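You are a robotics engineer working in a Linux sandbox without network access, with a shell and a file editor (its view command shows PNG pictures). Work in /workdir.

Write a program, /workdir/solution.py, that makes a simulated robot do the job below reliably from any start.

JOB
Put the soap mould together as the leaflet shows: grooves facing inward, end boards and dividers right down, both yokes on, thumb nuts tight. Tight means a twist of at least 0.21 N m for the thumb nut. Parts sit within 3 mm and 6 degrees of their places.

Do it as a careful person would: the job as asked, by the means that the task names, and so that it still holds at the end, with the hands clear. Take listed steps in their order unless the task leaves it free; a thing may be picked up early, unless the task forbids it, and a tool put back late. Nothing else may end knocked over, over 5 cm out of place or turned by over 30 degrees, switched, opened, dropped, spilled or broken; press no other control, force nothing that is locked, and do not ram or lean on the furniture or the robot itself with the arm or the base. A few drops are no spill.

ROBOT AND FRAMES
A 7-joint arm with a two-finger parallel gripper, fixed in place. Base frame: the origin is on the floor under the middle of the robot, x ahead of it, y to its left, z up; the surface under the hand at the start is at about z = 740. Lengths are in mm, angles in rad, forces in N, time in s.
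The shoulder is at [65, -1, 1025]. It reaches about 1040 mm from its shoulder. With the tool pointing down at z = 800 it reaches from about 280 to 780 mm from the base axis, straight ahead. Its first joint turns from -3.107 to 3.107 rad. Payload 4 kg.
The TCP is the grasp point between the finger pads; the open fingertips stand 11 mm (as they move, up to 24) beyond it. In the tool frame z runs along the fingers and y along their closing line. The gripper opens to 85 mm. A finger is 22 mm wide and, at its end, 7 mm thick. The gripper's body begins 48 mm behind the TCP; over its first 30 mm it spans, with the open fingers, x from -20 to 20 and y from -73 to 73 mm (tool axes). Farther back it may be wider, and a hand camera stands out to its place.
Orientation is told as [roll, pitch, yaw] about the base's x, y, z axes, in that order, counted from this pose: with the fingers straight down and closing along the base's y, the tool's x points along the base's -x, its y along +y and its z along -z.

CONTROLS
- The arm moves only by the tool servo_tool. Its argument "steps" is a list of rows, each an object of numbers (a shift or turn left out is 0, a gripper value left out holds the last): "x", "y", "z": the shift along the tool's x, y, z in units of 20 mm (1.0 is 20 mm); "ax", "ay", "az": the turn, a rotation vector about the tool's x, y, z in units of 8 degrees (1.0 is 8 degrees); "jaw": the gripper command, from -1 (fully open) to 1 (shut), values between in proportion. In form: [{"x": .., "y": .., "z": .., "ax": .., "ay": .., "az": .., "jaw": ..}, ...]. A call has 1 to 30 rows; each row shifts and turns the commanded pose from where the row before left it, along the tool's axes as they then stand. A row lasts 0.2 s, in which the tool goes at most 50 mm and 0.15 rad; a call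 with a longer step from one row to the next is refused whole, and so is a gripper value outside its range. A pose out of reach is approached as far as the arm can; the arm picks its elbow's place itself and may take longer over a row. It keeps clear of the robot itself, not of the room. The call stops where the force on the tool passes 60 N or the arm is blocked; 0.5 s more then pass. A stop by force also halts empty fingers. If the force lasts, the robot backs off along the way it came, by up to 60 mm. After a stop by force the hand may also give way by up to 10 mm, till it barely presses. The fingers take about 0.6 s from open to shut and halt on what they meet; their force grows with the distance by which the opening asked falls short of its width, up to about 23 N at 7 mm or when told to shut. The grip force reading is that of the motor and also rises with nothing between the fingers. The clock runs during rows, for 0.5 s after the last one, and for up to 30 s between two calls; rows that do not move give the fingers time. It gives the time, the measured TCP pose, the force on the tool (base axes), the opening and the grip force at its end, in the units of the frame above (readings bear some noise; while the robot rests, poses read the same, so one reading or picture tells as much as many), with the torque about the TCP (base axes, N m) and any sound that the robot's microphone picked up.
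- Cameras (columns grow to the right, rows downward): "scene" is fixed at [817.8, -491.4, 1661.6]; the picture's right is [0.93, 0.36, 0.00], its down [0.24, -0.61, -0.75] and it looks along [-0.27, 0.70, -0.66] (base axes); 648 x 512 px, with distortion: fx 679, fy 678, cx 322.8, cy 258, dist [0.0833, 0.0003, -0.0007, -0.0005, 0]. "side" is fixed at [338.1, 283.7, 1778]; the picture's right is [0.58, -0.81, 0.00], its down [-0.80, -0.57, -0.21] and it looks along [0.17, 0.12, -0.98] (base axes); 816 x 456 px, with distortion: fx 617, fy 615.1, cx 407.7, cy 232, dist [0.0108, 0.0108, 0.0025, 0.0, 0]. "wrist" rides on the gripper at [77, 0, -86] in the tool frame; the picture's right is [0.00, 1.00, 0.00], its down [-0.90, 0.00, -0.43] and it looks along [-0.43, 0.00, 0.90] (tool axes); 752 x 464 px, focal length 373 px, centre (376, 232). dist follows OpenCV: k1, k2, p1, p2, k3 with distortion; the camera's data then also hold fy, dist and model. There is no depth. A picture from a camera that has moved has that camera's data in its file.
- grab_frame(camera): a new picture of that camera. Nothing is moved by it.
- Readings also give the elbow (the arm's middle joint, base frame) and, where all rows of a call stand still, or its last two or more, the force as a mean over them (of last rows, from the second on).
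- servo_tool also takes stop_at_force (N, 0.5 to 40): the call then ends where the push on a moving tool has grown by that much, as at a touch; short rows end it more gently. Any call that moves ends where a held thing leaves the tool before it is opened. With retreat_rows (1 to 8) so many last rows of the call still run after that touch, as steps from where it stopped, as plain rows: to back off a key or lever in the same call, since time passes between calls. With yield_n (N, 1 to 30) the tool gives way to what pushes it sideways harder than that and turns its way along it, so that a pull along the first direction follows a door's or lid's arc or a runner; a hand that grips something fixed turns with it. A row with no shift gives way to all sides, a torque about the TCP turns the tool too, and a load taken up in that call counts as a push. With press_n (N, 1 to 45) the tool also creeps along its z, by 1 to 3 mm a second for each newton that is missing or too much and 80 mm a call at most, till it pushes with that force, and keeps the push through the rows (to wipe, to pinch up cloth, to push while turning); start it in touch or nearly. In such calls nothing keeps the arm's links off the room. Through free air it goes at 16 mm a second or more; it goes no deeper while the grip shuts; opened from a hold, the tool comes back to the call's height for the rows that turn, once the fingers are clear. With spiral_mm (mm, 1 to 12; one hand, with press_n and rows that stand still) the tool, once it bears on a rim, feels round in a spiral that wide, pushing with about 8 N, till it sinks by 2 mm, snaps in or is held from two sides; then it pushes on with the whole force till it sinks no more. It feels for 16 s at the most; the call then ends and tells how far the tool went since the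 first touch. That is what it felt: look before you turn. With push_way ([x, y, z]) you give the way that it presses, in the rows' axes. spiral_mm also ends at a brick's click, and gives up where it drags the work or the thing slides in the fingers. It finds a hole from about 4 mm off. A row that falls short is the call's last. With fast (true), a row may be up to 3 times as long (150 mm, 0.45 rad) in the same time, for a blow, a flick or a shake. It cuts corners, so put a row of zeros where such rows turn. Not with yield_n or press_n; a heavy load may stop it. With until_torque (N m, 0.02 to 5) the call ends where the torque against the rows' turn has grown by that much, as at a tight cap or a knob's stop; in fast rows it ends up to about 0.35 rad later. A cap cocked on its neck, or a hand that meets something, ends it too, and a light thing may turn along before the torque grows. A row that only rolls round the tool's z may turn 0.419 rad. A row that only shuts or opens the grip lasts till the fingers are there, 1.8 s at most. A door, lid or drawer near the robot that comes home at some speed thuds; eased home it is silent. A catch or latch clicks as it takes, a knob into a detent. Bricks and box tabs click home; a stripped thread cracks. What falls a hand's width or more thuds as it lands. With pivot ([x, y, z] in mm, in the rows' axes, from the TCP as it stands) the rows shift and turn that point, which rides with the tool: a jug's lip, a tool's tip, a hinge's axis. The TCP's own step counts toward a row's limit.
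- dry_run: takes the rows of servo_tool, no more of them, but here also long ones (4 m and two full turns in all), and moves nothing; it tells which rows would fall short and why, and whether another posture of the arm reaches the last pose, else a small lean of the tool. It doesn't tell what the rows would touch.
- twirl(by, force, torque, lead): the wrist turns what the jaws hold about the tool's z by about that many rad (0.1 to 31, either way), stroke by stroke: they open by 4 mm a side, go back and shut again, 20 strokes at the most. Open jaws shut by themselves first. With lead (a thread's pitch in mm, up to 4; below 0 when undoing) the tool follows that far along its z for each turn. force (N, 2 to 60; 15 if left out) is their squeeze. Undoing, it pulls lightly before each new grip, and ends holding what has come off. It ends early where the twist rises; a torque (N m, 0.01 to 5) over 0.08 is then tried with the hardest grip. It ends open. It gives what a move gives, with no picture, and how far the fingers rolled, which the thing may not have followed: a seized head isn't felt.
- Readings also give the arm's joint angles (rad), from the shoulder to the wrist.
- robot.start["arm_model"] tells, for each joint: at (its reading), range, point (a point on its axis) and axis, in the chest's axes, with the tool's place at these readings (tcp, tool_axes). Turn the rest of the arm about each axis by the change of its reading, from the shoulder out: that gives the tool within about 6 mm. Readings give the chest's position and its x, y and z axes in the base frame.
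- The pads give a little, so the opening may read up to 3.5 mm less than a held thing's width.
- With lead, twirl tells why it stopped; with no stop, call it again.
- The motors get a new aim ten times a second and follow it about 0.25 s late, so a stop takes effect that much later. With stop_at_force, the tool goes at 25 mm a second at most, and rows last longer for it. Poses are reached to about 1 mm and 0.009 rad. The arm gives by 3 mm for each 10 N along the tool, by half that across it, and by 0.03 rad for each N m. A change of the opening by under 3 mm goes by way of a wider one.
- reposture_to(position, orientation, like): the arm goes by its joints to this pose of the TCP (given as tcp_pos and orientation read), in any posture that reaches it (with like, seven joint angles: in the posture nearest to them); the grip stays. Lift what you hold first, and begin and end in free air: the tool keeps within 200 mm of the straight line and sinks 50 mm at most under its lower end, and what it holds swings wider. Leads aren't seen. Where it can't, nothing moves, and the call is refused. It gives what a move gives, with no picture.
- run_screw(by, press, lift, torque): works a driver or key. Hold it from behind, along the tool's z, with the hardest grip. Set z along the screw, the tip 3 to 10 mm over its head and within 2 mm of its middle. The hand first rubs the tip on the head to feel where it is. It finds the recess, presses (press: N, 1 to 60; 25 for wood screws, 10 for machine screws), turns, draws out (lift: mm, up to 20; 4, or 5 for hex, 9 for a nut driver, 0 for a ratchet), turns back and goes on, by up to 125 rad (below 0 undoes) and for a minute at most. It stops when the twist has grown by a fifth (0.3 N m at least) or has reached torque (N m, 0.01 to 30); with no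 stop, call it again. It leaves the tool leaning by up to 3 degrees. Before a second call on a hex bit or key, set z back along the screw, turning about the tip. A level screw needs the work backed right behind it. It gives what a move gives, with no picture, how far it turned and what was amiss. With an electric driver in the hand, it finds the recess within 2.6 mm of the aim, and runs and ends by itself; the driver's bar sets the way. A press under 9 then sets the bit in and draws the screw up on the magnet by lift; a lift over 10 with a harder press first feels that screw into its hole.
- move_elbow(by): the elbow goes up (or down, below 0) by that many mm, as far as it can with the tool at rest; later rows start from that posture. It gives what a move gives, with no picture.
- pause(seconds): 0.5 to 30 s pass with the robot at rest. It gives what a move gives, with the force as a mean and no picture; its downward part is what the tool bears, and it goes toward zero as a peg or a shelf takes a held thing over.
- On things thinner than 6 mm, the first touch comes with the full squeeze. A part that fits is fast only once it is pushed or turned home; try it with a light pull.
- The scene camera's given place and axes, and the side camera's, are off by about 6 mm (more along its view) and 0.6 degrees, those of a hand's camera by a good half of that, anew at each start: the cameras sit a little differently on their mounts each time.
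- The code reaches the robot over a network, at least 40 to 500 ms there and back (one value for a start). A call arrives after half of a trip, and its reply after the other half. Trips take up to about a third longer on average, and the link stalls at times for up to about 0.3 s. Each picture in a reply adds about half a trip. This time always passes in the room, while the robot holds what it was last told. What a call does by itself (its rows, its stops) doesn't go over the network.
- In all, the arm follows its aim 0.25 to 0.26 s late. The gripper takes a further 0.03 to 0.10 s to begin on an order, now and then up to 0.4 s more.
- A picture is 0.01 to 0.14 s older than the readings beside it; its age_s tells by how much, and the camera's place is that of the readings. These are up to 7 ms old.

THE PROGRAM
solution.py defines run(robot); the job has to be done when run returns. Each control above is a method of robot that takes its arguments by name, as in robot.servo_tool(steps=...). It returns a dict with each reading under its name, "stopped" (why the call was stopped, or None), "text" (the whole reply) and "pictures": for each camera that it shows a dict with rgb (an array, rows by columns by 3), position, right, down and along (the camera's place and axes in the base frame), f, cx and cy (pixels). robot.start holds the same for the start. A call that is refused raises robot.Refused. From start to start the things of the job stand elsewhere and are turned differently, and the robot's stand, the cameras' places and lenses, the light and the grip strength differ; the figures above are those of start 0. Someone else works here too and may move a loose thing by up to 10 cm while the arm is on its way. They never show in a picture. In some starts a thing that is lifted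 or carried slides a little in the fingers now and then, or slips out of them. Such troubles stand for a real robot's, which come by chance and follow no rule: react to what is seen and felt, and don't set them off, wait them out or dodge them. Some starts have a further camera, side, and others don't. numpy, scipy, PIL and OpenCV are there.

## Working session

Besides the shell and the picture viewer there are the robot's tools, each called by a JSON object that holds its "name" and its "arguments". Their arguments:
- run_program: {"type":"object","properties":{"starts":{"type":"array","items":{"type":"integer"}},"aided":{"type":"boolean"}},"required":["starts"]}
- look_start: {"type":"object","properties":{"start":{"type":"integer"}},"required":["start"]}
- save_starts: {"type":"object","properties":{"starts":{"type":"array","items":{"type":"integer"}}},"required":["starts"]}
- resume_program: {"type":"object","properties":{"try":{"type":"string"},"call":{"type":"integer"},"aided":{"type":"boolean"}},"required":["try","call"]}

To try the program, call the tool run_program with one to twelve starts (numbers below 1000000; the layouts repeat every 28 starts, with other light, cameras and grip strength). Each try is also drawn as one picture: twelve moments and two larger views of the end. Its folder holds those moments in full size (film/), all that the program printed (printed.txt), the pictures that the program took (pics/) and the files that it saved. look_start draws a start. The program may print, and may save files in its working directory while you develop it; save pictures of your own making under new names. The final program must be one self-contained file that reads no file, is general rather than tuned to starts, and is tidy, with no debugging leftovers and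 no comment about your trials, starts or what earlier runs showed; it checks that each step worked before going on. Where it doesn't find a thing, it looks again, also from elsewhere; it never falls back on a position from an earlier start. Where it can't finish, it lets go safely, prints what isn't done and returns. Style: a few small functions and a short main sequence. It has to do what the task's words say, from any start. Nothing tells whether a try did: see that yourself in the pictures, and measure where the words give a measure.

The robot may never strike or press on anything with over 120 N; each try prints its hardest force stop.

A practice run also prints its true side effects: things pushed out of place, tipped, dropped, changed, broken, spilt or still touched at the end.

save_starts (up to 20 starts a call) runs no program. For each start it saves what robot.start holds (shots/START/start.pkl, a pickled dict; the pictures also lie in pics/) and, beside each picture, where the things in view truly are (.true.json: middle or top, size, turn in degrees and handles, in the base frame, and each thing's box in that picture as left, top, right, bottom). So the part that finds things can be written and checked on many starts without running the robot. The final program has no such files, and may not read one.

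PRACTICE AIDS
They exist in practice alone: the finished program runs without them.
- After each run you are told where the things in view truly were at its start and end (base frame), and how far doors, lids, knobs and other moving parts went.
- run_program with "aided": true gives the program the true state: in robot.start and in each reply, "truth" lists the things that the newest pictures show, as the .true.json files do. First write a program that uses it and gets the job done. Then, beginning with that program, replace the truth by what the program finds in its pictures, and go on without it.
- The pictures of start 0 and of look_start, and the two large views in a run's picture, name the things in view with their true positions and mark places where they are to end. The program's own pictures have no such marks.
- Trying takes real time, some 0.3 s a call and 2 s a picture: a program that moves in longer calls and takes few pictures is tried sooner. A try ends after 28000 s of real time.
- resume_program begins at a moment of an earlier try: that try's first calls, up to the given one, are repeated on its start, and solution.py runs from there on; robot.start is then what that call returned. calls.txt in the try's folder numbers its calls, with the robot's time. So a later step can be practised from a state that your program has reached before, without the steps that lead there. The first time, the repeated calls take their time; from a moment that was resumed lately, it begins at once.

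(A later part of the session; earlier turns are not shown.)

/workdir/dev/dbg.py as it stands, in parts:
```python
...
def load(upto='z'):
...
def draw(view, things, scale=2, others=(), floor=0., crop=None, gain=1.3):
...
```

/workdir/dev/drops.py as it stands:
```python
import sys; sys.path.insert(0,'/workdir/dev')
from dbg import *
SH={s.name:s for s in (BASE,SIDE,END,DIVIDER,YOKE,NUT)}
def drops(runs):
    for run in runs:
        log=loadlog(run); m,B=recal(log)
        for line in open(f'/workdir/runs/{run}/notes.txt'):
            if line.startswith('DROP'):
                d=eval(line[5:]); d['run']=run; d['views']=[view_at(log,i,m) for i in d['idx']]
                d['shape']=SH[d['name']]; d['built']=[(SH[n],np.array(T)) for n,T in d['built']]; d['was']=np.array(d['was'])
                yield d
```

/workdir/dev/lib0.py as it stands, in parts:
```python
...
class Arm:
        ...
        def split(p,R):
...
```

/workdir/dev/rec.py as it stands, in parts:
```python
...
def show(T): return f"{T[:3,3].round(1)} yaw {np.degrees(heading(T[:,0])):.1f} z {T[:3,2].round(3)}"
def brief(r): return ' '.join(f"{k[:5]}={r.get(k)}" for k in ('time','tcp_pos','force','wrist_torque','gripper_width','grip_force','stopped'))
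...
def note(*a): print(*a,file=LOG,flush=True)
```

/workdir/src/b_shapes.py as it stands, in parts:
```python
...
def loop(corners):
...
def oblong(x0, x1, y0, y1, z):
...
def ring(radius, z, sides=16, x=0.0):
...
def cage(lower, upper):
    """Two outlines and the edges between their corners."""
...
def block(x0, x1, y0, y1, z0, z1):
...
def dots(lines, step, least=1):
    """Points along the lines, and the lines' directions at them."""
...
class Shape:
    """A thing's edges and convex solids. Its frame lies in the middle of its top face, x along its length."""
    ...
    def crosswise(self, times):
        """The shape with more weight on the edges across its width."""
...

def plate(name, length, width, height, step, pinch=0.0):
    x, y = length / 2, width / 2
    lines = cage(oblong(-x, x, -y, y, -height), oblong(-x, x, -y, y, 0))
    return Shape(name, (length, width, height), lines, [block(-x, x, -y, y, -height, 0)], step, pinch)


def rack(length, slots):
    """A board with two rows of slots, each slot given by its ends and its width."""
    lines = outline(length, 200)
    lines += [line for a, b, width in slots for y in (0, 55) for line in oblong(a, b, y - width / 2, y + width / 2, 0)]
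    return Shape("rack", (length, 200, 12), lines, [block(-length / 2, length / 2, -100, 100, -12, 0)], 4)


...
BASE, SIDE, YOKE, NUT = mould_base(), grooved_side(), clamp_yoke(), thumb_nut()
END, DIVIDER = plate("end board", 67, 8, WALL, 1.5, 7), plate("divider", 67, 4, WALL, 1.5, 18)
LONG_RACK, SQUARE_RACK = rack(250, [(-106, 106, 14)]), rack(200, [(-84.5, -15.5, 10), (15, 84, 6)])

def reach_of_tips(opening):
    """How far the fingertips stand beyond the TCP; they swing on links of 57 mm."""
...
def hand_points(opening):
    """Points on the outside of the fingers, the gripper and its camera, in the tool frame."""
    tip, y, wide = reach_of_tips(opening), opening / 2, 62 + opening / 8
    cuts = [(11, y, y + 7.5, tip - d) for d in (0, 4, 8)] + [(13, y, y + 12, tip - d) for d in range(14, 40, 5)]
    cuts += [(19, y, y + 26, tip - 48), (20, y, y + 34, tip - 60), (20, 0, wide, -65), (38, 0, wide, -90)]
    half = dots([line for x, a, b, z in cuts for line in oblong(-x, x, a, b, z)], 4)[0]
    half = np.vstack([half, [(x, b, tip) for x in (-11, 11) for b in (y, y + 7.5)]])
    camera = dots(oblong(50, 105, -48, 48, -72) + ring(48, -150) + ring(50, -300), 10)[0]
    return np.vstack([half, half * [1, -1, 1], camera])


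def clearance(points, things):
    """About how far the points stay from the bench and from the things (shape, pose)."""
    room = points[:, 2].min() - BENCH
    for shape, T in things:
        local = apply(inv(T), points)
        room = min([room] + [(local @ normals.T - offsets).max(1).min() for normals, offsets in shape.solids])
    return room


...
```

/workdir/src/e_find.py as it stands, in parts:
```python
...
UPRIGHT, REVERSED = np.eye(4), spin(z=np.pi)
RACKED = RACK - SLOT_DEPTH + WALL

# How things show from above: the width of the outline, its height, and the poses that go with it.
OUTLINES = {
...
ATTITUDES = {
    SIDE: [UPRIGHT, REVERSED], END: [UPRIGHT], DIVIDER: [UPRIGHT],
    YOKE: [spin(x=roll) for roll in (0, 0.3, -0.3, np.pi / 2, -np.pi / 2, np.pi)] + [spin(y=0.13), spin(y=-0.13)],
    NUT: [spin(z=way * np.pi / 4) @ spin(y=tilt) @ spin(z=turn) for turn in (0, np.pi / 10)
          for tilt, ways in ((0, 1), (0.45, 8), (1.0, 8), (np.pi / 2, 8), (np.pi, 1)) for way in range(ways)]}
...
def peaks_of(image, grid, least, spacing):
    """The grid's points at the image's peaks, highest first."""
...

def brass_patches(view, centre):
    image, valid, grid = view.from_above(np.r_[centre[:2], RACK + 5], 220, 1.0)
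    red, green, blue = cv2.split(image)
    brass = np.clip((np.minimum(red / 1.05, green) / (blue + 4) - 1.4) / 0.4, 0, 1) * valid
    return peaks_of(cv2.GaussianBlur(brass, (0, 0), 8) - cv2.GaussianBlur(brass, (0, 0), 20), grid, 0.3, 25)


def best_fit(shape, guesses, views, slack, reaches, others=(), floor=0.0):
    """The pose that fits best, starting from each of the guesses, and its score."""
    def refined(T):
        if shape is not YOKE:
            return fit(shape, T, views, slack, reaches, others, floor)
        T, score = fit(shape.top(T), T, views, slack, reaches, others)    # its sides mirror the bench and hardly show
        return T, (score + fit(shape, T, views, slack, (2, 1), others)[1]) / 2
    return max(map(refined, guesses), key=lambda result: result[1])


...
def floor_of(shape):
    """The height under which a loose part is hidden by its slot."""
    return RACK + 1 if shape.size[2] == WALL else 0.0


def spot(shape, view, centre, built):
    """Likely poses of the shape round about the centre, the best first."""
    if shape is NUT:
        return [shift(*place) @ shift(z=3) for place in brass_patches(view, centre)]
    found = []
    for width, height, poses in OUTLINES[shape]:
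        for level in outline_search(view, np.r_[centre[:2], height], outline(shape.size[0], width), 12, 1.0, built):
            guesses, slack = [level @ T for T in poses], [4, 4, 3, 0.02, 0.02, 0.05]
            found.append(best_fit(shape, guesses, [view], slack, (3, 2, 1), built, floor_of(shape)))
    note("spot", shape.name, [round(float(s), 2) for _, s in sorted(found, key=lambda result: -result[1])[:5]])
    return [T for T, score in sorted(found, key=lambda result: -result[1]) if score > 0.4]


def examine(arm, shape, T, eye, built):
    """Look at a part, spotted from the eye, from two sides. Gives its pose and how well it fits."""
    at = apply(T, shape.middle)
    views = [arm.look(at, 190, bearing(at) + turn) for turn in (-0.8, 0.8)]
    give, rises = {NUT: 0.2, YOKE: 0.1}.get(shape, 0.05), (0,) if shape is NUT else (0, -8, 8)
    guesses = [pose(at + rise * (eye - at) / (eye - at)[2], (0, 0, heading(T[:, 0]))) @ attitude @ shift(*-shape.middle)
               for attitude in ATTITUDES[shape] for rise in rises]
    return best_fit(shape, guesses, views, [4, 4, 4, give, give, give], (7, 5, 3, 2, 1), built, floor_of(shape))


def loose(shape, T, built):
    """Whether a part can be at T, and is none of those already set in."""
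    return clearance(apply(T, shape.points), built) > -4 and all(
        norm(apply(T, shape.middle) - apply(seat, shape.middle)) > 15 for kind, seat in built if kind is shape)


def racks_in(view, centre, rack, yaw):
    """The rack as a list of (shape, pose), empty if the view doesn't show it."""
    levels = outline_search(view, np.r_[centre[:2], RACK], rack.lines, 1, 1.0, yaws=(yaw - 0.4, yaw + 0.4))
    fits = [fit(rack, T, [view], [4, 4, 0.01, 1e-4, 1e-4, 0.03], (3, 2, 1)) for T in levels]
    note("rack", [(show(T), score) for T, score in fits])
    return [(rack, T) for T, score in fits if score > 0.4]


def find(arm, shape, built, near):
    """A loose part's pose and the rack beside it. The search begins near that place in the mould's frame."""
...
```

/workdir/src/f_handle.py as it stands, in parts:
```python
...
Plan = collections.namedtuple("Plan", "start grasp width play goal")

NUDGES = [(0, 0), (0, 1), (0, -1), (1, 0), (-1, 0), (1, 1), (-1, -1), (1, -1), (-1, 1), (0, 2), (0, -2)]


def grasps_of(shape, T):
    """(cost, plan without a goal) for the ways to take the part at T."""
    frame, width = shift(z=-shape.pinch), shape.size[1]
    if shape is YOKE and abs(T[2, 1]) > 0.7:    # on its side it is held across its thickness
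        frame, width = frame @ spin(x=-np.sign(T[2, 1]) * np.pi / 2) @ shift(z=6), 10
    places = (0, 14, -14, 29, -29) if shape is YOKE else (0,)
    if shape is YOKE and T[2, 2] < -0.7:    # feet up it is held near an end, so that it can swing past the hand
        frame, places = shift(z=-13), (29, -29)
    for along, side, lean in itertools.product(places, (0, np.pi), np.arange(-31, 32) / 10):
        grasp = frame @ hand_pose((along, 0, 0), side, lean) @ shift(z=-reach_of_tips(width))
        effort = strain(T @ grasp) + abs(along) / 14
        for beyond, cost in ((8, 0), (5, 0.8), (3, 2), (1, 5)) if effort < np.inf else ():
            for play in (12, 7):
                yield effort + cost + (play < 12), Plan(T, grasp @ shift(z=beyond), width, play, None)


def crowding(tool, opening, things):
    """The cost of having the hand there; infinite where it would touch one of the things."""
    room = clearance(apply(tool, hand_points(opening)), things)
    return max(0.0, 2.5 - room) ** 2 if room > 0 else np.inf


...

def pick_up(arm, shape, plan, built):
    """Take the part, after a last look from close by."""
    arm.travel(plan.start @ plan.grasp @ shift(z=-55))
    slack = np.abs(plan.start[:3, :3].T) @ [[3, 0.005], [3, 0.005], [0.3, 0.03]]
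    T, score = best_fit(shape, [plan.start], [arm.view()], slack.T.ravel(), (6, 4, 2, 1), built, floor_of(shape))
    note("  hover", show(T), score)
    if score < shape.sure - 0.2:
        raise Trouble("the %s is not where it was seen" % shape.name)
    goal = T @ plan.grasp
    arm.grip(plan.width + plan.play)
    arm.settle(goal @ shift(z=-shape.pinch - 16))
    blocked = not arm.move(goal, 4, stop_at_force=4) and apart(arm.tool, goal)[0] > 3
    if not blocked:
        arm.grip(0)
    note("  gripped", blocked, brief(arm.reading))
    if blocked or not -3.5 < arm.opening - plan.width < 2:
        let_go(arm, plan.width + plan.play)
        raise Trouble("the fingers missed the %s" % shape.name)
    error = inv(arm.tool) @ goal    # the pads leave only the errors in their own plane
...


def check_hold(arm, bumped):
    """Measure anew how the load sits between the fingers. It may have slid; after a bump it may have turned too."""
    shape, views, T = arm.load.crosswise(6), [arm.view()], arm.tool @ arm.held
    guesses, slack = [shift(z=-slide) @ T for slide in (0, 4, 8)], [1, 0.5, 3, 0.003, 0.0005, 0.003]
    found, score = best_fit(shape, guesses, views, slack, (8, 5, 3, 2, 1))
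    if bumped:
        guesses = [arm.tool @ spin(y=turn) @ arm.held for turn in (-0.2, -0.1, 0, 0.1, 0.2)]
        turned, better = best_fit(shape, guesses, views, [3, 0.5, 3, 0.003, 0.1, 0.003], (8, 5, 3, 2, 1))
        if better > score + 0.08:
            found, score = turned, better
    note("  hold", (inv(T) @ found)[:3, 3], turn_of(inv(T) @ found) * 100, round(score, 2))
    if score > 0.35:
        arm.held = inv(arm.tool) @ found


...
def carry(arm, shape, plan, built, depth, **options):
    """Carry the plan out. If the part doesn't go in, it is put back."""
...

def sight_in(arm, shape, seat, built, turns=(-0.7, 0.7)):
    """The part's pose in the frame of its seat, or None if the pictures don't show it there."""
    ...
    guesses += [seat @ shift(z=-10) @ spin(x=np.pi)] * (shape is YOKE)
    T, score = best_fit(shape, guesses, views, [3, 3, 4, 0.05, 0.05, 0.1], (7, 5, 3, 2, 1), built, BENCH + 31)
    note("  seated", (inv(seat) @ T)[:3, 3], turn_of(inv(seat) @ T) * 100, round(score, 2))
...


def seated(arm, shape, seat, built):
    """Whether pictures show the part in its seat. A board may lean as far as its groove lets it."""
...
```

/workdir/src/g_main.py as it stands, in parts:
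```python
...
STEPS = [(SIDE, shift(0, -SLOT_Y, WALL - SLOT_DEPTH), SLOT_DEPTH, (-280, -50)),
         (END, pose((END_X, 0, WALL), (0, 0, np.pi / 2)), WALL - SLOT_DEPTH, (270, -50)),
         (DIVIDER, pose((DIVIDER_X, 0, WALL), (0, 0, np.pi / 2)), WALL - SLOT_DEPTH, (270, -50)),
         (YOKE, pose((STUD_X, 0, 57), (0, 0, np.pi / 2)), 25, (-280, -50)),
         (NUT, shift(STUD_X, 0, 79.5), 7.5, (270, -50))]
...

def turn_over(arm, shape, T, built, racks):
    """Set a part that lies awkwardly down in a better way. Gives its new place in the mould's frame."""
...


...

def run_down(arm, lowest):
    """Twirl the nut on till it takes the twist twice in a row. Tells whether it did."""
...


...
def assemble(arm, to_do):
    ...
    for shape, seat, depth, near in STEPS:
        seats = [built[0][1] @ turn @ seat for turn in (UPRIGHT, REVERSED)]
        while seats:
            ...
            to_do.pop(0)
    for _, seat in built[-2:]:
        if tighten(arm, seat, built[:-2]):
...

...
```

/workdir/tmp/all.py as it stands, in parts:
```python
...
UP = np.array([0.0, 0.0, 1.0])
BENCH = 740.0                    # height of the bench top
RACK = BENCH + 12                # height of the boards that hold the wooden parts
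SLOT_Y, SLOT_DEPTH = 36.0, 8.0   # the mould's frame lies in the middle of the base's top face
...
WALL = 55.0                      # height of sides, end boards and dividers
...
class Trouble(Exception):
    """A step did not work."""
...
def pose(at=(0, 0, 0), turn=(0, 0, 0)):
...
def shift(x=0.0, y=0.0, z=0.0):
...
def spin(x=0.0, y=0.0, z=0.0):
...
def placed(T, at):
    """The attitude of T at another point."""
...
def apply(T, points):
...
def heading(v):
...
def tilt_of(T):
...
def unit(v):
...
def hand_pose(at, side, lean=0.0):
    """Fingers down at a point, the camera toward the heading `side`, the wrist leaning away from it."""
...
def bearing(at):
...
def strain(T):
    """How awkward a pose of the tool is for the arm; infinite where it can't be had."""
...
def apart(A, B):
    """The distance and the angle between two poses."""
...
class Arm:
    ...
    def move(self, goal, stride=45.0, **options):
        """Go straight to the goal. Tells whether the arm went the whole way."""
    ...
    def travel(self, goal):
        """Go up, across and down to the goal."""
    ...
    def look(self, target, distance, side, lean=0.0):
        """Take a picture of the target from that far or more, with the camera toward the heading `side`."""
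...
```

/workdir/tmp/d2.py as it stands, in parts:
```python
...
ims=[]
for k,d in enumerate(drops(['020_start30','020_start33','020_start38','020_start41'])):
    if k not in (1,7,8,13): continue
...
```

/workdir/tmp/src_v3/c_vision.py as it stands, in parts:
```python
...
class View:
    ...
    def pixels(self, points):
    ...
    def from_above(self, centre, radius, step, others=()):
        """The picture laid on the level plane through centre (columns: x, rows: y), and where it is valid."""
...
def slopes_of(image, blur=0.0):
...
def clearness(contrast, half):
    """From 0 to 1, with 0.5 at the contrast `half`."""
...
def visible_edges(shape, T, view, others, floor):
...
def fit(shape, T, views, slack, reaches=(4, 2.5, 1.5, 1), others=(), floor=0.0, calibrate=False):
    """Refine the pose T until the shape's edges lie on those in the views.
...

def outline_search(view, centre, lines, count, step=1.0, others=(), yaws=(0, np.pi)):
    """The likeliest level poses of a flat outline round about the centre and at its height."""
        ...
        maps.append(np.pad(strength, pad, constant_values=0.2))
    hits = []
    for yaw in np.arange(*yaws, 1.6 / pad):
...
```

View /workdir/tmp/a.png

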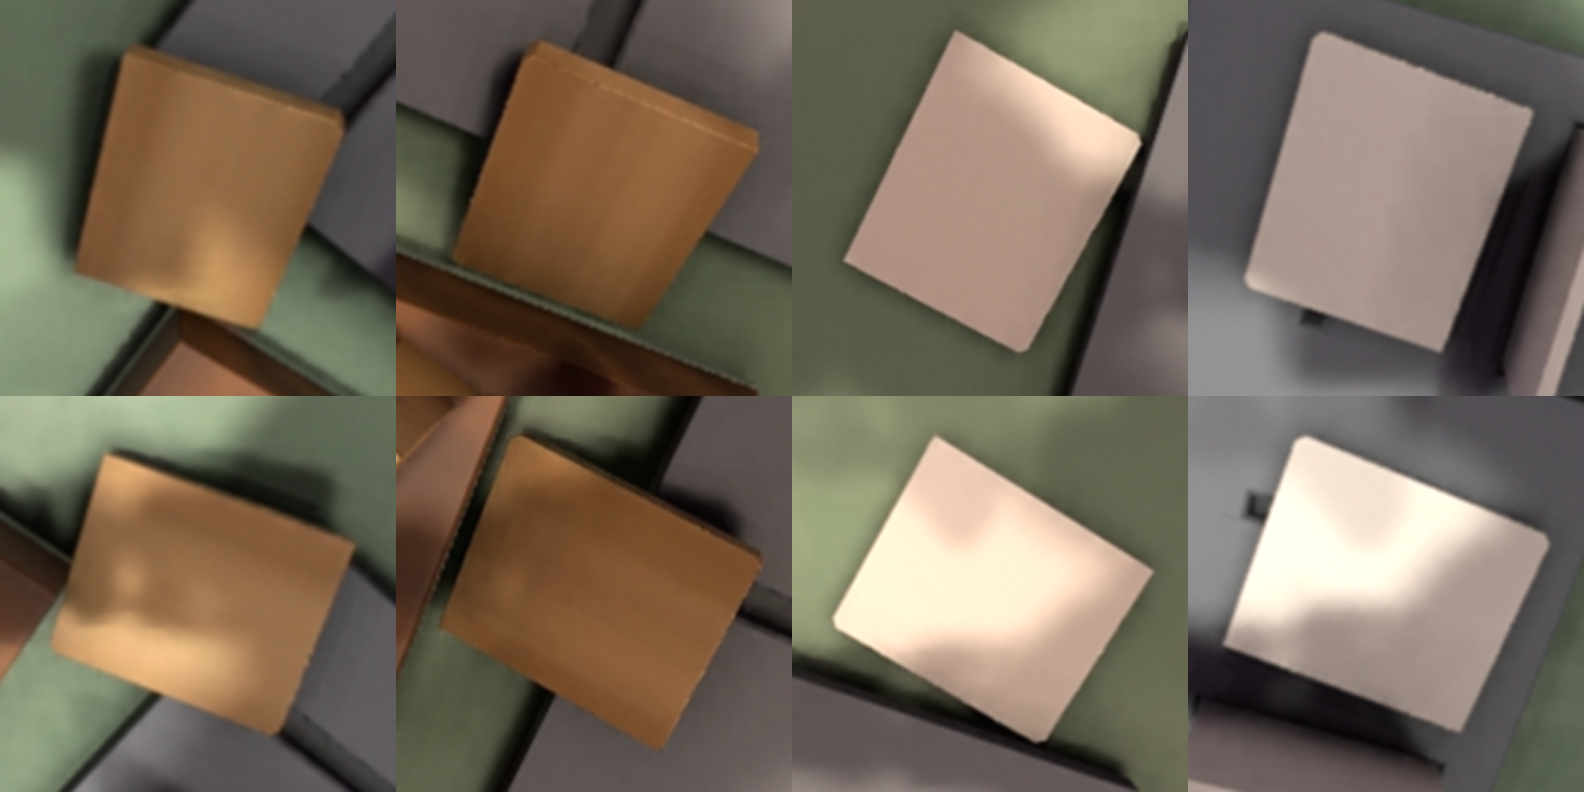

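```bash
cd /workdir; python3 - <<'E'
def sub(p,a,b,new):
    s=open(p).read(); i=s.index(a); j=s.index(b,i) if b else len(s)
    open(p,'w').write(s[:i]+new+s[j:])
def rep(p,a,b):
    s=open(p).read(); assert a in s,a; open(p,'w').write(s.replace(a,b))
sub('src/c_vision.py','def outline_search','    hits = []','''def edge_maps(image):
    """For each of 16 directions, how clearly an edge runs that way through the image's points."""
    (gx, gy), soft = slopes_of(np.log(image + 12)), slopes_of(np.log(image + 12), 3)
    steep = np.sqrt((gx * gx + gy * gy).sum(-1)) + 1e-6
    sharp = clearness(steep - 1.3 * np.sqrt(np.square(soft).sum((0, -1))), 0.035)
    angles = np.float32(np.arange(16) * np.pi / 16)
    return [sharp * (norm(gy * np.cos(a) - gx * np.sin(a), axis=-1) / steep) ** 12 for a in angles]


def outline_search(view, centre, lines, count, step=1.0, others=(), yaws=(0, np.pi)):
    """The likeliest level poses of a flat outline round about the centre and at its height."""
    image, valid, grid = view.from_above(centre, 220, step, others)
    points, ways = dots(lines, 4 * step, least=7)
    pad, size = int(norm(points, axis=1).max() / step) + 2, len(grid)
    maps = [np.pad(cv2.GaussianBlur(strength, (0, 0), 0.7) * valid + 0.2 * (1 - valid), pad, constant_values=0.2)
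            for strength in edge_maps(image)]
''')
s=open('src/c_vision.py').read().rstrip()+'''


def straight_edges(view):
    """The straight edges in the picture, each as the two rays to its ends."""
    ends = cv2.createLineSegmentDetector().detect(np.uint8(np.sqrt(view.rgb[..., 0] * 255)))[0].reshape(-1, 2, 2)
    ends = ends[norm(ends[:, 0] - ends[:, 1], axis=1) > 25]
    return np.dstack([(ends - view.centre) / view.focus, np.ones((len(ends), 2))]) @ view.camera[:3, :3].T


def lines_in_space(views):
    """The lines that arise where each edge in one view is taken for each edge in another."""
    lines = []
    for (a, rays), (b, others) in itertools.permutations([(view, straight_edges(view)) for view in views], 2):
        normals = np.cross(others[:, 0], others[:, 1])
        depths = normals @ (b.camera - a.camera)[:3, 3] / (rays @ normals.T + 1e-9)
        lines += [(a.camera[:3, 3] + rays[:, :, None] * depths[..., None]).swapaxes(1, 2).reshape(-1, 2, 3)]
    return np.vstack(lines)


def support(view, maps, lines):
    """How well each of the lines lies on edges in the view."""
    a, b = np.moveaxis(view.pixels(lines), -2, 0)
    kinds = np.round(np.arctan2((b - a)[..., 1], (b - a)[..., 0]) * 16 / np.pi).astype(int) % 16
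    spots = [np.clip(np.round(a + s * (b - a)), 0, np.array(maps.shape[:0:-1]) - 1).astype(int)
             for s in np.linspace(0.07, 0.93, 7)]
    return np.mean([maps[kinds, uv[..., 1], uv[..., 0]] for uv in spots], 0)


def boxes_on(line, size):
    """Poses of a box, framed in its middle, with one of its long or upright edges on the line."""
    way, half = unit(line[1] - line[0]), size / 2
    across = unit(np.cross(way, [0.3, 0.2, 1]))
    frame = np.eye(4)
    frame[:3, :3] = np.c_[way, across, np.cross(way, across)]
    rolls = np.array([frame @ spin(x=roll) for roll in np.arange(72) * np.pi / 36])
    return np.vstack([shift(*line[end]) @ rolls @ turn @ shift(*half * [x, y, 1 - 2 * end * upright])
                      for upright, turn in enumerate((np.eye(4), spin(y=np.pi / 2))) for end in (0, 1) for y in (-1, 1)
                      for x in [1 - 2 * end * (1 - upright)]])


def box_search(views, size, allowed, count):
    """The likeliest poses of a box that lies anyhow. `allowed` tells at which points it may be."""
    maps = [np.array([cv2.GaussianBlur(cv2.dilate(m, np.ones((3, 3))), (0, 0), 1.5) for m in edge_maps(view.rgb)])
            for view in views]
    lines = lines_in_space(views)
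    lengths = norm(lines[:, 0] - lines[:, 1], axis=1)
    lines = lines[(lengths > 22) & (lengths < size[0] + 8)]
    lines = lines[allowed(lines[:, 0]) & allowed(lines[:, 1])]
    votes = np.prod([0.1 + support(view, m, lines) for view, m in zip(views, maps)], 0)
    x, y, z = size / 2
    edges, hits = np.array(cage(oblong(-x, x, -y, y, -z), oblong(-x, x, -y, y, z))[:]), []
    edges = edges[np.abs(edges[:, 0, 1] - edges[:, 1, 1]) < 1]
    for line in lines[np.argsort(-votes)[:150]]:
        poses = boxes_on(line, size)
        there = np.einsum("pij,enj->peni", poses[:, :3, :3], edges) + poses[:, None, None, :3, 3]
        votes = np.prod([support(view, m, there).mean(1) for view, m in zip(views, maps)], 0)
        votes *= there[..., 2].min((1, 2)) > BENCH - 6
        hits += [(votes.max(), poses[votes.argmax()])]
    poses = []
    for _, T in sorted(hits, key=lambda hit: -hit[0]):
        if all(norm((T - other)[:3, 3]) > 3 for other in poses):
            poses.append(T)
    return poses[:count]


'''
open('src/c_vision.py','w').write(s)
sub('src/b_shapes.py','def plate','def rack','''def plate(name, width, pinch):
    """An end board or a divider. Its two lower corners are cut off."""
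    corners = [(33.5, 0), (33.5, 2 - WALL), (31.5, -WALL), (-31.5, -WALL), (-33.5, 2 - WALL), (-33.5, 0)]
    lines = cage(*[loop([(x, y, z) for x, z in corners]) for y in (-width / 2, width / 2)])
    return Shape(name, (67, width, WALL), lines, [block(-33.5, 33.5, -width / 2, width / 2, -WALL, 0)], 1.5, pinch)


''')
rep('src/b_shapes.py','plate("end board", 67, 8, WALL, 1.5, 7), plate("divider", 67, 4, WALL, 1.5, 18)','plate("end board", 8, 7), plate("divider", 4, 18)')
rep('src/b_shapes.py','''def clearance(points, things):
    """About how far the points stay from the bench and from the things (shape, pose)."""
    room = points[:, 2].min() - BENCH
    for shape, T in things:
        local = apply(inv(T), points)
        room = min([room] + [(local @ normals.T - offsets).max(1).min() for normals, offsets in shape.solids])
    return room
''','''def clearance(points, things):
    """About how far each point stays from the bench and from the things (shape, pose)."""
    room = [points[:, 2] - BENCH]
    for shape, T in things:
        local = apply(inv(T), points)
        room += [(local @ normals.T - offsets).max(1) for normals, offsets in shape.solids]
    return np.min(room, 0)
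''')
rep('src/f_handle.py','room = clearance(apply(tool, hand_points(opening)), things)','room = clearance(apply(tool, hand_points(opening)), things).min()')
rep('src/e_find.py','clearance(apply(T, shape.points), built) > -4','clearance(apply(T, shape.points), built).min() > -4')
E
cat > tmp/d3.py <<'E'
import sys; sys.path.insert(0,'dev')
from drops import *
ims=[]
FLIPS=[np.eye(4),spin(x=np.pi),spin(y=np.pi),spin(z=np.pi)]
for k,d in enumerate(drops(['020_start30','020_start33','020_start38','020_start41'])):
    t0=time.time(); shape=d['shape']; built=d['built']; c=np.array(d['truth']['centre'],float); V=d['views']
    near=d['was'][:3,3]
    allowed=lambda P:(norm(P[:,:2]-near[:2],axis=1)<110+shape.size[0]/2)&(P[:,2]<BENCH+140)&(clearance(P,built)>1.5)
    G=box_search(V,shape.size,allowed,15); t1=time.time()
    R=[fit(shape,T@shift(*-shape.middle),V,[4,4,4,.1,.1,.1],(7,5,3,2,1),built) for T in G]
    R=[(T,s,i) for i,(T,s) in enumerate(R) if loose(shape,T,built)]
    R.sort(key=lambda r:-r[1])
    good=[(round(s,2),i) for T,s,i in R if norm(apply(T,shape.middle)-c)<3]
    bad=[(round(s,2),round(norm(apply(T,shape.middle)-c))) for T,s,i in R if norm(apply(T,shape.middle)-c)>=3]
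    fl=''
    if good:
        T=[T for T,s,i in R if norm(apply(T,shape.middle)-c)<3][0]
        F=[fit(shape,T@shift(*shape.middle)@f@shift(*-shape.middle),V,[1,1,1,.01,.01,.01],(2,1),built) for f in FLIPS]
        fl=[(round(s,3),round(np.degrees(tilt_of(T)))) for T,s in F]
        T=max(F,key=lambda r:r[1])[0]
    else: T=R[0][0]
    print(k,shape.name,d['truth']['tilt'],'%.1f %.1f'%(t1-t0,time.time()-t1),'good',np.array(good[:1]).tolist(),'bad',np.array(bad[:2]).tolist(),np.array(fl).tolist())
    im=draw(V[1],[(shape,T)],1,built,crop=(300,260)); u=V[1].pixels(T[None,:3,3])[0]
    P,_=visible_edges(shape,T,V[1],built,0); uv=V[1].pixels(apply(T,P)); cc=(uv.min(0)+uv.max(0))/2
    cv2.circle(im,tuple(int(x) for x in u-cc+[150,130]),6,(0,0,255),-1)
    cv2.putText(im,str(k),(5,20),0,.7,(255,255,0),2); ims.append(im)
while len(ims)%6: ims.append(ims[0]*0)
cv2.imwrite('tmp/a.png',np.vstack([np.hstack(ims[i:i+6]) for i in range(0,len(ims),6)]))
E
python3 tmp/d3.py
```

```text
0 end board 0 3.2 2.9 good [[0.7, 12.0]] bad [[0.74, 54.0], [0.68, 54.0]] [[0.699, 1.0], [0.644, 179.0], [0.644, 179.0], [0.699, 1.0]]
1 end board 95 3.2 3.0 good [[0.8, 1.0]] bad [[0.57, 96.0], [0.57, 96.0]] [[0.799, 84.0], [0.822, 96.0], [0.822, 96.0], [0.799, 84.0]]
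2 divider 0 3.2 3.0 good [[0.66, 10.0]] bad [[0.6, 55.0], [0.57, 53.0]] [[0.653, 1.0], [0.639, 179.0], [0.639, 179.0], [0.653, 1.0]]
3 divider 0 3.2 3.0 good [[0.63, 6.0]] bad [[0.58, 55.0], [0.58, 55.0]] [[0.625, 2.0], [0.606, 178.0], [0.606, 178.0], [0.625, 2.0]]
4 grooved side 0 3.3 3.9 good [[0.4, 2.0]] bad [[0.48, 34.0], [0.45, 34.0]] [[0.401, 175.0], [0.372, 4.0], [0.393, 5.0], [0.41, 175.0]]
5 grooved side 0 3.2 4.1 good [[0.43, 0.0]] bad [[0.71, 54.0], [0.52, 33.0]] [[0.428, 180.0], [0.763, 0.0], [0.388, 0.0], [0.736, 180.0]]
6 end board 0 3.2 1.8 good [[0.67, 0.0]] bad [[0.38, 63.0], [0.35, 57.0]] [[0.673, 180.0], [0.722, 0.0], [0.722, 0.0], [0.673, 180.0]]
7 end board 90 3.1 2.0 good [[0.73, 1.0]] bad [[0.68, 76.0], [0.67, 3.0]] [[0.728, 90.0], [0.697, 90.0], [0.697, 90.0], [0.728, 90.0]]
8 divider 90 3.1 2.0 good [[0.85, 0.0]] bad [[0.58, 139.0], [0.58, 139.0]] [[0.851, 92.0], [0.813, 88.0], [0.813, 88.0], [0.851, 92.0]]
9 divider 0 3.2 1.6 good [[0.74, 0.0]] bad [[0.66, 80.0], [0.4, 9.0]] [[0.745, 180.0], [0.775, 0.0], [0.775, 0.0], [0.745, 180.0]]
10 end board 93 3.3 2.9 good [[0.77, 1.0]] bad [[0.48, 103.0], [0.46, 102.0]] [[0.77, 93.0], [0.74, 87.0], [0.74, 87.0], [0.77, 93.0]]
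11 end board 90 3.2 2.8 good [[0.77, 0.0]] bad [[0.46, 52.0], [0.46, 53.0]] [[0.766, 90.0], [0.794, 90.0], [0.794, 90.0], [0.766, 90.0]]
12 divider 0 3.1 2.9 good [[0.74, 4.0]] bad [[0.66, 56.0], [0.66, 56.0]] [[0.74, 180.0], [0.806, 0.0], [0.806, 0.0], [0.74, 180.0]]
13 divider 90 3.2 3.1 good [[0.92, 3.0]] bad [[0.67, 48.0], [0.64, 48.0]] [[0.921, 90.0], [0.887, 90.0], [0.887, 90.0], [0.921, 90.0]]
14 end board 0 3.3 3.0 good [[0.76, 3.0]] bad [[0.47, 129.0], [0.46, 129.0]] [[0.755, 180.0], [0.856, 0.0], [0.856, 0.0], [0.755, 180.0]]
15 end board 43 3.1 2.8 good [[0.82, 1.0]] bad [[0.56, 60.0], [0.53, 62.0]] [[0.822, 43.0], [0.761, 137.0], [0.761, 137.0], [0.822, 43.0]]
16 divider 105 3.3 3.2 good [[0.9, 3.0]] bad [[0.61, 97.0], [0.6, 118.0]] [[0.901, 104.0], [0.862, 76.0], [0.862, 76.0], [0.901, 104.0]]
```

```bash
cd /workdir; cat > tmp/ed.py <<'E'
def sub(p,a,b,new):
    s=open(p).read(); i=s.index(a); j=s.index(b,i) if b else len(s)
    open(p,'w').write(s[:i]+new+s[j:])
def rep(p,a,b):
    s=open(p).read(); assert a in s,a; open(p,'w').write(s.replace(a,b))
E
python3 - <<'E'
import sys; sys.path.insert(0,'tmp')
from ed import *
sub('src/c_vision.py','def boxes_on',None,'''def boxes_on(line, size):
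    """Poses of a box, framed in its middle, with one of its long or upright edges on the line."""
    way = line[1] - line[0]
    along = spin(z=heading(way)) @ spin(y=-np.arcsin(unit(way)[2]))
    rolls = np.array([along @ spin(x=roll) for roll in np.arange(72) * np.pi / 36])
    anchors = [(end, turn @ shift(*size / 2 * corner)) for end, sign in enumerate((1, -1)) for y in (-1, 1)
               for turn, corner in ((np.eye(4), (sign, y, 1)), (spin(y=np.pi / 2), (1, y, sign)))]
    return np.vstack([shift(*line[end]) @ rolls @ anchor for end, anchor in anchors])


def box_search(views, size, allowed, count):
    """The likeliest poses of a box that lies anyhow. `allowed` tells at which points it may be."""
    maps = [np.array([cv2.GaussianBlur(cv2.dilate(m, np.ones((3, 3))), (0, 0), 1.5) for m in edge_maps(view.rgb)])
            for view in views]
    lines = lines_in_space(views)
    lengths = norm(lines[:, 0] - lines[:, 1], axis=1)
    lines = lines[(lengths > 22) & (lengths < size[0] + 8)]
    lines = lines[allowed(lines[:, 0]) & allowed(lines[:, 1])]
    votes = np.prod([0.1 + support(view, m, lines) for view, m in zip(views, maps)], 0)
    x, y, z = size / 2
    edges = np.array([edge for edge in cage(oblong(-x, x, -y, y, -z), oblong(-x, x, -y, y, z))
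                      if norm(np.subtract(*edge)) > 15])
    hits = []
    for line in lines[np.argsort(-votes)[:150]]:
        poses = boxes_on(line, size)
        there = np.einsum("pij,enj->peni", poses[:, :3, :3], edges) + poses[:, None, None, :3, 3]
        votes = np.prod([support(view, m, there).mean(1) for view, m in zip(views, maps)], 0)
        votes *= there[..., 2].min((1, 2)) > BENCH - 6
        hits.append((votes.max(), poses[votes.argmax()]))
    poses = []
    for _, T in sorted(hits, key=lambda hit: -hit[0]):
        if all(norm((T - other)[:3, 3]) > 3 for other in poses):
            poses.append(T)
    return poses[:count]


''')
sub('src/e_find.py','def brass_patches','def best_fit','''def brass_patches(views, centre, heights):
    """Places at one of the heights that look like brass in all the views."""
    layers, grids = [], []
    for height in heights:
        patches = []
        for view in views:
            image, valid, grid = view.from_above(np.r_[centre[:2], height], 220, 1.0)
            red, green, blue = cv2.split(image)
            brass = np.clip((np.minimum(red / 1.05, green) / (blue + 4) - 1.4) / 0.4, 0, 1) * valid
            patches.append(cv2.GaussianBlur(brass, (0, 0), 8) - cv2.GaussianBlur(brass, (0, 0), 20))
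        layers.append(np.mean(patches, 0))
        grids.append(grid)
    grid = np.take_along_axis(np.array(grids), np.argmax(layers, 0)[None, ..., None], 0)[0]
    return peaks_of(np.max(layers, 0), grid, 0.3 / len(views) ** 0.5, 25)


''')
rep('src/e_find.py','brass_patches(view, centre)]','brass_patches([view], centre, [RACK + 5])]')
rep('src/e_find.py','return RACK + 1 if shape.size[2] == WALL else 0.0','return RACK + 1 if shape in BOARDS else 0.0')
sub('src/e_find.py','def loose','def racks_in','''def loose(shape, T, built):
    """Whether a part can be at T, and is none of those already set in."""
    depth = -clearance(apply(T, shape.points), built)
    return depth.max() < 4.5 and np.mean(depth > -1) < 0.6


''')
s=open('src/e_find.py').read().rstrip()+'''


def strays_in(views, shape, at, built):
    """The fits, best first, for a part that lies anyhow round about that point."""
    def allowed(points):
        near = (norm(points[:, :2] - at[:2], axis=1) < 120 + shape.size[0] / 2) & (points[:, 2] < BENCH + 140)
        return near & (clearance(points, built) > 1.5)

    if shape is NUT:
        to_middle, turns = shift(z=5), ATTITUDES[NUT]
        places = [shift(*place) for place in brass_patches(views, at, BENCH + np.arange(10, 110, 6))[:3]]
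    else:
        box = shape.size - (0, 0, 7 * (shape is YOKE))
        to_middle, turns = shift(z=box[2] / 2), [np.eye(4), *(spin(*np.pi * axis) for axis in np.eye(3))]
        places = box_search(views, box, allowed, 12)
    fits = []
    for T in places:
        T, score = best_fit(shape, [T @ turn @ to_middle for turn in turns], views, [4, 4, 4] + [0.15] * 3, CLOSING, built)
        if shape is not NUT and score > 0.45:
            guesses = [T @ inv(to_middle) @ turn @ to_middle for turn in turns]
            T, score = best_fit(shape, guesses, views, [1, 1, 1] + [0.02] * 3, (2, 1), built)
        fits.append((T, score))
    return sorted([(T, score) for T, score in fits if loose(shape, T, built)], key=lambda result: -result[1])


def find_stray(arm, shape, built, racks, at):
    """A part that has come down near that point and the things beside it, or None."""
    at = np.r_[at[:2], BENCH + 30]
    views = [arm.look(at, 230, bearing(at) + turn) for turn in (-1.4, 0, 1.4)]
    fits = strays_in(views, shape, at, built)
    note("strays", shape.name, len(arm.robot.log), [(show(T), round(float(score), 2)) for T, score in fits[:3]])
    for T, score in fits:
        if score > shape.sure and loose(shape, T, racks):
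            return T, racks + [(shape, other) for other, score in fits if score > 0.5 and norm((other - T)[:3, 3]) > 25
                               and loose(shape, T, [(shape, other)])]
    return None


'''
open('src/e_find.py','w').write(s)
rep('src/e_find.py','RACKED = RACK - SLOT_DEPTH + WALL\n','RACKED = RACK - SLOT_DEPTH + WALL\nCLOSING = (7, 5, 3, 2, 1)    # how far, in px, a fit from close by looks for edges, round by round\n')
rep('src/e_find.py','(7, 5, 3, 2, 1), built, floor_of','CLOSING, built, floor_of')
rep('src/f_handle.py','(7, 5, 3, 2, 1), built, BENCH','CLOSING, built, BENCH')
rep('src/b_shapes.py','LONG_RACK, SQUARE_RACK =','BOARDS = (SIDE, END, DIVIDER)\nLONG_RACK, SQUARE_RACK =')
rep('src/b_shapes.py','camera = dots(oblong(50, 105, -48, 48, -72) + ring(48, -150) + ring(50, -300), 10)[0]\n    return np.vstack([half, half * [1, -1, 1], camera])',
 'camera = dots([((x, -48, -72), (x, 48, -72)) for x in np.linspace(50, 105, 11)], 5.5)[0]\n    wrist = dots(ring(48, -150) + ring(50, -300), 10)[0]\n    return np.vstack([half, half * [1, -1, 1], camera, wrist])')

sub('src/f_handle.py','def grasps_of','def pick_up','''def holds_of(shape, T, seating):
    """(frame, width, places along its x, depths with their costs) of the ways to hold the part that lies at T.

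    The fingers close along the frame's y and reach down its z. For seating only the usual hold will do."""
    places = {YOKE: (0, 14, -14, 29, -29), SIDE: (0,) if seating else (0, 45, -45, 85, -85)}.get(shape, (0,))
    depths, face_up = ((8, 0), (5, 0.8), (3, 2), (1, 5), (-4, 6))[:4 + (shape is SIDE)], spin(x=-np.sign(T[2, 1]) * np.pi / 2)
    if shape is YOKE and abs(T[2, 1]) > 0.7:
        yield shift(z=-shape.pinch) @ face_up @ shift(z=6), 10, places, depths
    elif shape is YOKE and T[2, 2] < -0.7:    # feet up it is held near an end, so that it can swing past the hand
        yield shift(z=-13), shape.size[1], (29, -29), depths
    else:
        yield shift(z=-shape.pinch), shape.size[1], places, depths
    if shape in BOARDS and not seating:
        yield shift(*shape.middle), shape.size[1], places, ((0, 1), (-8, 2), (-16, 3))
        rim = shift(*shape.middle) @ face_up @ shift(z=shape.size[1] / 2 - {SIDE: 4.5, END: 6.5, DIVIDER: 3.7}[shape])
        yield rim, WALL, places, None
        if shape is not SIDE:
            yield rim @ spin(z=np.pi / 2), shape.size[0], places, None


def grasps_of(shape, T, seating):
    """(cost, plan without a goal) for the ways to take the part at T."""
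    for frame, width, places, depths in holds_of(shape, T, seating):
        for along, side, lean in itertools.product(places, (0, np.pi), np.arange(-31, 32) / 10):
            rise = 0 if depths else 11 * abs(np.sin(lean))    # at a rim it is the fingertips' corner that reaches down
            grasp = frame @ hand_pose((along, 0, rise), side, lean) @ shift(z=-reach_of_tips(width))
            effort = strain(T @ grasp) + abs(along) / 14 if depths or abs(lean) < 1 else np.inf
            for (depth, cost), play in itertools.product(depths or [(0, 0)], (12, 7)) if effort < np.inf else ():
                yield effort + cost + (play < 12), Plan(T, grasp @ shift(z=depth), width, play, None)


def crowding(tool, opening, things):
    """The cost of having the hand there; infinite where it would touch one of the things."""
    room = clearance(apply(tool, hand_points(opening)), things).min()
    return max(0.0, 2.5 - room) ** 2 if room > 0 else np.inf


def plan_for(shape, T, goals, things, missed, seating=False):
    """The easiest way to bring the part at T to one of the goals with the hand clear of the things, or None.

    Grips like those that missed before are the last choice."""
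    turns = shape.alike[:max(1, len(shape.alike) // 2)]
    options = [option for turn in turns for option in grasps_of(shape, T @ turn, seating)]
    best, choice = np.inf, None
    for cost, plan in sorted(options, key=lambda option: option[0]):
        if cost >= best:
            break
        cost += crowding(plan.start @ plan.grasp, plan.width + plan.play, things)
        cost += 10 * sum(np.less(apart(plan.start @ plan.grasp, tool), (10, 0.4)).all() for tool in missed)
        for goal in [goal @ inv(T) @ plan.start for goal in goals if cost < best]:
            total = cost + strain(goal @ plan.grasp)
            if total < best:
                total += crowding(goal @ plan.grasp, plan.width + 3, things) if goal not in () else 0
            if total < best:
                best, choice = total, plan._replace(goal=goal)
    return choice


def on_bench(shape, attitudes, mould):
    """Poses in those attitudes, at any heading, on the free bench before the mould."""
    poses = []
    for attitude, yaw in itertools.product(attitudes, np.arange(12) * np.pi / 6):
        T = mould @ pose((0, -160, 0), (0, 0, yaw)) @ placed(attitude, (0, 0, 0)) @ shift(*-shape.middle)
        poses.append(shift(z=BENCH - apply(T, shape.points)[:, 2].min()) @ T)
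    return [T for T in poses if clearance(apply(T, shape.points) + 30 * UP, [(BASE, shift(z=30) @ mould)]).min() > 15]


def propped(mould):
    """Poses of a side that leans on the base's front edge, top upward."""
    foot = mould @ shift(0, -65 - 30 / np.tan(PROP), -30) @ spin(x=PROP - np.pi / 2) @ shift(0, -6, WALL)
    return [foot, foot @ REVERSED]


def ways_out(shape, T, mould):
    """Lists of poses, the best first, in which to set down a part that can't go to its seat as it lies."""
    if shape in BOARDS:
        yield on_bench(shape, [UPRIGHT], mould)
        yield propped(mould) if shape is SIDE else []
        turns = np.outer([0.5, -0.5], T[:3, 0]) if T[2, 2] < -0.8 else []
    elif T[2, 2] < -0.8:
        turns = np.outer([1.9, -1.9], T[:3, 1])
    else:
        turns = [unit(np.cross(T[:3, 2], UP)) * min(tilt_of(T), 0.96)]
    yield on_bench(shape, [spin(*turn) @ T for turn in turns], mould)    # let go, it tips over the rest of the way
    yield on_bench(shape, [T], mould)


''')
rep('src/f_handle.py',' if goal not in () else 0','')
rep('src/f_handle.py','NUDGES = [','PROP = 0.73    # the slope at which a fallen side is leant on the base\nNUDGES = [')
rep('src/f_handle.py','''    T, score = best_fit(shape, [plan.start], [arm.view()], slack.T.ravel(), (6, 4, 2, 1), built, floor_of(shape))
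''','''    floor = floor_of(shape) * (tilt_of(plan.start) < 0.3)
    T, score = best_fit(shape, [plan.start], [arm.view()], slack.T.ravel(), (6, 4, 2, 1), built, floor)
''')
sub('src/f_handle.py','def check_hold','    note("  hold"','''def check_hold(arm, bumped):
    """Measure anew how the load sits between the fingers. It may have slid; after a bump it may have turned too."""
    shape, views, T = arm.load.crosswise(6), [arm.view()], arm.tool @ arm.held
    upward, closing = np.abs(T[2, :3]), np.abs(arm.held[1, :3])
    guesses = [shift(z=-slide) @ T for slide in (0, 4, 8)]
    found, score = best_fit(shape, guesses, views, [*1 + 2 * upward - closing / 2, *0.003 - 0.0025 * closing], CLOSING)
    if bumped:
        guesses = [arm.tool @ spin(y=turn) @ arm.held for turn in (-0.2, -0.1, 0, 0.1, 0.2)]
        turned, better = best_fit(shape, guesses, views, [*3 - 2.5 * closing, *0.003 + 0.1 * closing], CLOSING)
        if better > score + 0.08:
            found, score = turned, better
''')
rep('src/f_handle.py','def sight_in','''def push_upright(arm, mould):
    """Push the foot of the side that leans on the base toward it, till the side stands."""
    before, against = (mould @ hand_pose((0, y, reach_of_tips(85) - 27), -np.pi / 2) for y in (-130, -90))
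    arm.travel(before @ shift(z=-25))
    arm.move(before, 4, stop_at_force=4)
    arm.move(against, 2, stop_at_force=8)
    arm.move(before, 3)


def sight_in''')
sub('src/g_main.py','def turn_over','def run_down','''def choose_plan(shape, T, seat, mould, things, missed):
    """A plan that brings the part to its seat, else one that leaves it lying better."""
    plan = None
    if shape is NUT or tilt_of(T) < 0.8:
        plan = plan_for(shape, T, [seat @ turn for turn in shape.alike], things, missed, seating=True)
    for goals in ways_out(shape, T, mould):
        plan = plan or goals and plan_for(shape, T, goals, things, missed)
    if not plan:
        raise Trouble("the fingers have no room beside a %s" % shape.name)
    return plan


def add_part(arm, shape, seat, depth, near, built):
    """Find a loose part and set it into the seat."""
    mould, racks, left, missed = built[0][1], [], None, []
    for _ in range(10):
        found = left is not None and find_stray(arm, shape, built, racks, left)
        T, beside = found or find(arm, shape, built, near)
        racks = racks if found else beside
        plan = choose_plan(shape, T, seat, mould, built + beside, missed)
        note("  plan", plan.grasp[:3, 3], plan.grasp[:3, 2], plan.width, show(inv(mould) @ plan.goal), len(arm.robot.log))
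        try:
            if apart(plan.goal, seat)[0] < 1:
                carry(arm, shape, plan, built, depth, on_stud=shape in (YOKE, NUT))
            else:
                carry(arm, shape, plan, built, 20, nudge=50)
                if shape is SIDE and any(np.allclose(plan.goal, T) for T in propped(mould)):
                    push_upright(arm, mould)
        except Trouble as trouble:
            print("Trying again:", trouble)
            note("TROUBLE", trouble, len(arm.robot.log), brief(arm.reading))
            missed.append(plan.start @ plan.grasp)
        left = arm.tool[:3, 3]
        near = apply(inv(mould), T[:3, 3])[:2] if not found else near
        if norm((left - seat[:3, 3])[:2]) < 50 and seated(arm, shape, seat, built):
            return
    raise Trouble("a %s could not be set in" % shape.name)


''')
sub('src/g_main.py','        seats = [built','    for _, seat in built[-2:]','''        for turn in (REVERSED, UPRIGHT):
            add_part(arm, shape, built[0][1] @ turn @ seat, depth, near, built)
            built.append((shape, built[0][1] @ turn @ seat))
            to_do.pop(0)
''')
E
cat > tmp/d4.py <<'E'
import sys; sys.path.insert(0,'dev')
from drops import *
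def racks(B): return [(LONG_RACK,B@shift(-292,14,-18)),(SQUARE_RACK,B@shift(264,12,-18))]
for k,d in enumerate(drops(['020_start30','020_start33','020_start38','020_start41'])):
    t0=time.time(); shape=d['shape']; built=d['built']; c=np.array(d['truth']['centre'],float); V=d['views']; B=built[0][1]
    F=strays_in(V,shape,d['was'][:3,3],built); t1=time.time()
    F=[(T,s) for T,s in F if norm(apply(T,shape.middle)-c)<3]
    if not F: print(k,'none'); continue
    T,s=F[0]; seat=B@{SIDE:STEPS[0][1],END:STEPS[1][1],DIVIDER:STEPS[2][1]}[shape]
    try:
        p=choose_plan(shape,T,seat,B,built+racks(B),[])
        print(k,shape.name,round(s,2),'tilt %.0f'%np.degrees(tilt_of(T)),d['truth']['tilt'],'%.1f %.1f'%(t1-t0,time.time()-t1),p.width,p.play,p.grasp[:3,3],(p.start@p.grasp)[2,2].round(2),(p.goal@p.grasp)[2,2].round(2),show(inv(B)@p.goal))
    except Trouble as e: print(k,e,time.time()-t1)
for yaw in (0,1,2,3):
  for roll in (1,-1):
    T=B@pose((-250,-150,-24),(0,0,yaw))@spin(x=roll*np.pi/2)@shift(*-SIDE.middle); t1=time.time()
    try:
        p=choose_plan(SIDE,T,B@STEPS[0][1],B,[(BASE,B),(SIDE,B@REVERSED@STEPS[0][1])],[])
        print(yaw,roll,'%.1f'%(time.time()-t1),p.width,p.play,p.grasp[:3,3],(p.start@p.grasp)[2,2].round(2),(p.goal@p.grasp)[2,2].round(2),show(inv(B)@p.goal))
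    except Trouble as e: print(e)
E
python3 tmp/d4.py
```

```text
0 end board 0.7 tilt 1 0 13.0 0.1 8.0 12 [-0.    0.    9.63] -1.0 -1.0 [64.1  0.  55. ] yaw -90.0 z [ 0. -0.  1.]
1 end board 0.82 tilt 96 95 14.4 0.6 55.0 12 [ -4.01  19.49 -27.5 ] -0.99 -0.99 [ -27.3 -161.2  -19.4] yaw -86.3 z [-0.99 -0.04 -0.1 ]
2 divider 0.65 tilt 1 0 14.6 0.1 4.0 12 [-0.    0.   -1.45] -1.0 -1.0 [21.5 -0.  55. ] yaw -90.0 z [-0.  0.  1.]
3 divider 0.6 tilt 4 0 14.6 0.1 4.0 12 [ 0.   -0.   -1.45] -1.0 -1.0 [21.5 -0.  55. ] yaw 90.0 z [ 0. -0.  1.]
4 grooved side 0.75 tilt 0 0 17.5 0.1 12.0 12 [ 0.   -0.   -3.35] -1.0 -1.0 [  0. -36.  47.] yaw -0.0 z [ 0. -0.  1.]
5 grooved side 0.77 tilt 0 0 19.6 0.1 12.0 12 [ 0.   -0.   -3.35] -1.0 -1.0 [ -0. -36.  47.] yaw 0.0 z [-0. -0.  1.]
6 end board 0.71 tilt 1 0 8.5 0.3 67.0 12 [ -0.    16.85 -13.98] -0.79 -0.78 [  -0.  -160.    23.3] yaw 180.0 z [-0.  0.  1.]
7 end board 0.73 tilt 90 90 11.1 0.4 55.0 12 [  5.97  20.05 -27.5 ] -1.0 -1.0 [  26.6 -166.8  -17.4] yaw 75.7 z [ 0.97 -0.25  0.  ]
8 divider 0.85 tilt 92 90 10.1 0.3 67.0 12 [  0.    18.04 -32.6 ] -0.96 -0.96 [ -15.  -137.   -28.7] yaw -146.9 z [-0.55  0.84 -0.03]
9 divider 0.78 tilt 0 0 8.0 0.1 4.0 12 [-0.    0.   -1.45] -1.0 -1.0 [21.5  0.  55. ] yaw -90.0 z [0. 0. 1.]
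10 end board 0.77 tilt 93 93 13.0 0.7 8.0 7 [23.41 -0.   -4.76] -0.54 -0.7 [   0.  -160.    24.6] yaw 0.0 z [0. 0. 1.]
11 end board 0.79 tilt 90 90 12.3 0.6 55.0 12 [ 14.49 -19.47 -27.5 ] -1.0 -1.0 [ -27.4 -162.7   -3.1] yaw 95.6 z [-0.99 -0.1   0.  ]
12 divider 0.81 tilt 0 0 13.9 0.1 4.0 12 [-6.44  0.   -2.76] -0.92 -0.92 [21.5  0.  55. ] yaw 90.0 z [0. 0. 1.]
13 divider 0.92 tilt 90 90 13.9 0.3 67.0 12 [ -0.    18.59 -16.38] -0.77 -0.64 [   0.  -160.    24.6] yaw -90.0 z [0. 0. 1.]
14 end board 0.86 tilt 0 0 13.7 0.2 8.0 7 [ 3.9  -0.   12.24] -0.98 -0.98 [64.1  0.  55. ] yaw 90.0 z [-0.  0.  1.]
15 none
16 divider 0.9 tilt 104 105 13.7 0.3 67.0 12 [  0.    18.76 -37.25] -0.94 -0.94 [ -17.8 -140.2  -29.1] yaw -137.8 z [-0.65  0.72 -0.24]
0 1 2.1 55.0 12 [ -0.   21.7 -27.5] -1.0 -0.75 [ -0.  -61.5  11.1] yaw 180.0 z [-0.    0.74  0.67]
0 -1 2.1 55.0 12 [ -0.  -21.7 -27.5] -1.0 -0.75 [ -0.  -61.5  11.1] yaw 0.0 z [-0.    0.74  0.67]
1 1 2.1 55.0 12 [  0.   21.7 -27.5] -1.0 -0.75 [ -0.  -61.5  11.1] yaw 180.0 z [-0.    0.74  0.67]
1 -1 2.0 55.0 12 [  0.  -21.7 -27.5] -1.0 -0.75 [ -0.  -61.5  11.1] yaw 0.0 z [-0.    0.74  0.67]
2 1 1.4 55.0 12 [  0.   21.7 -27.5] -1.0 -0.75 [  0.  -61.5  11.1] yaw 180.0 z [0.   0.74 0.67]
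2 -1 1.4 55.0 12 [  0.  -21.7 -27.5] -1.0 -0.75 [  0.  -61.5  11.1] yaw 0.0 z [0.   0.74 0.67]
3 1 2.1 55.0 12 [  0.   21.7 -27.5] -1.0 -0.75 [  0.  -61.5  11.1] yaw 180.0 z [0.   0.74 0.67]
3 -1 2.1 55.0 12 [  0.  -21.7 -27.5] -1.0 -0.75 [  0.  -61.5  11.1] yaw 0.0 z [0.   0.74 0.67]
```

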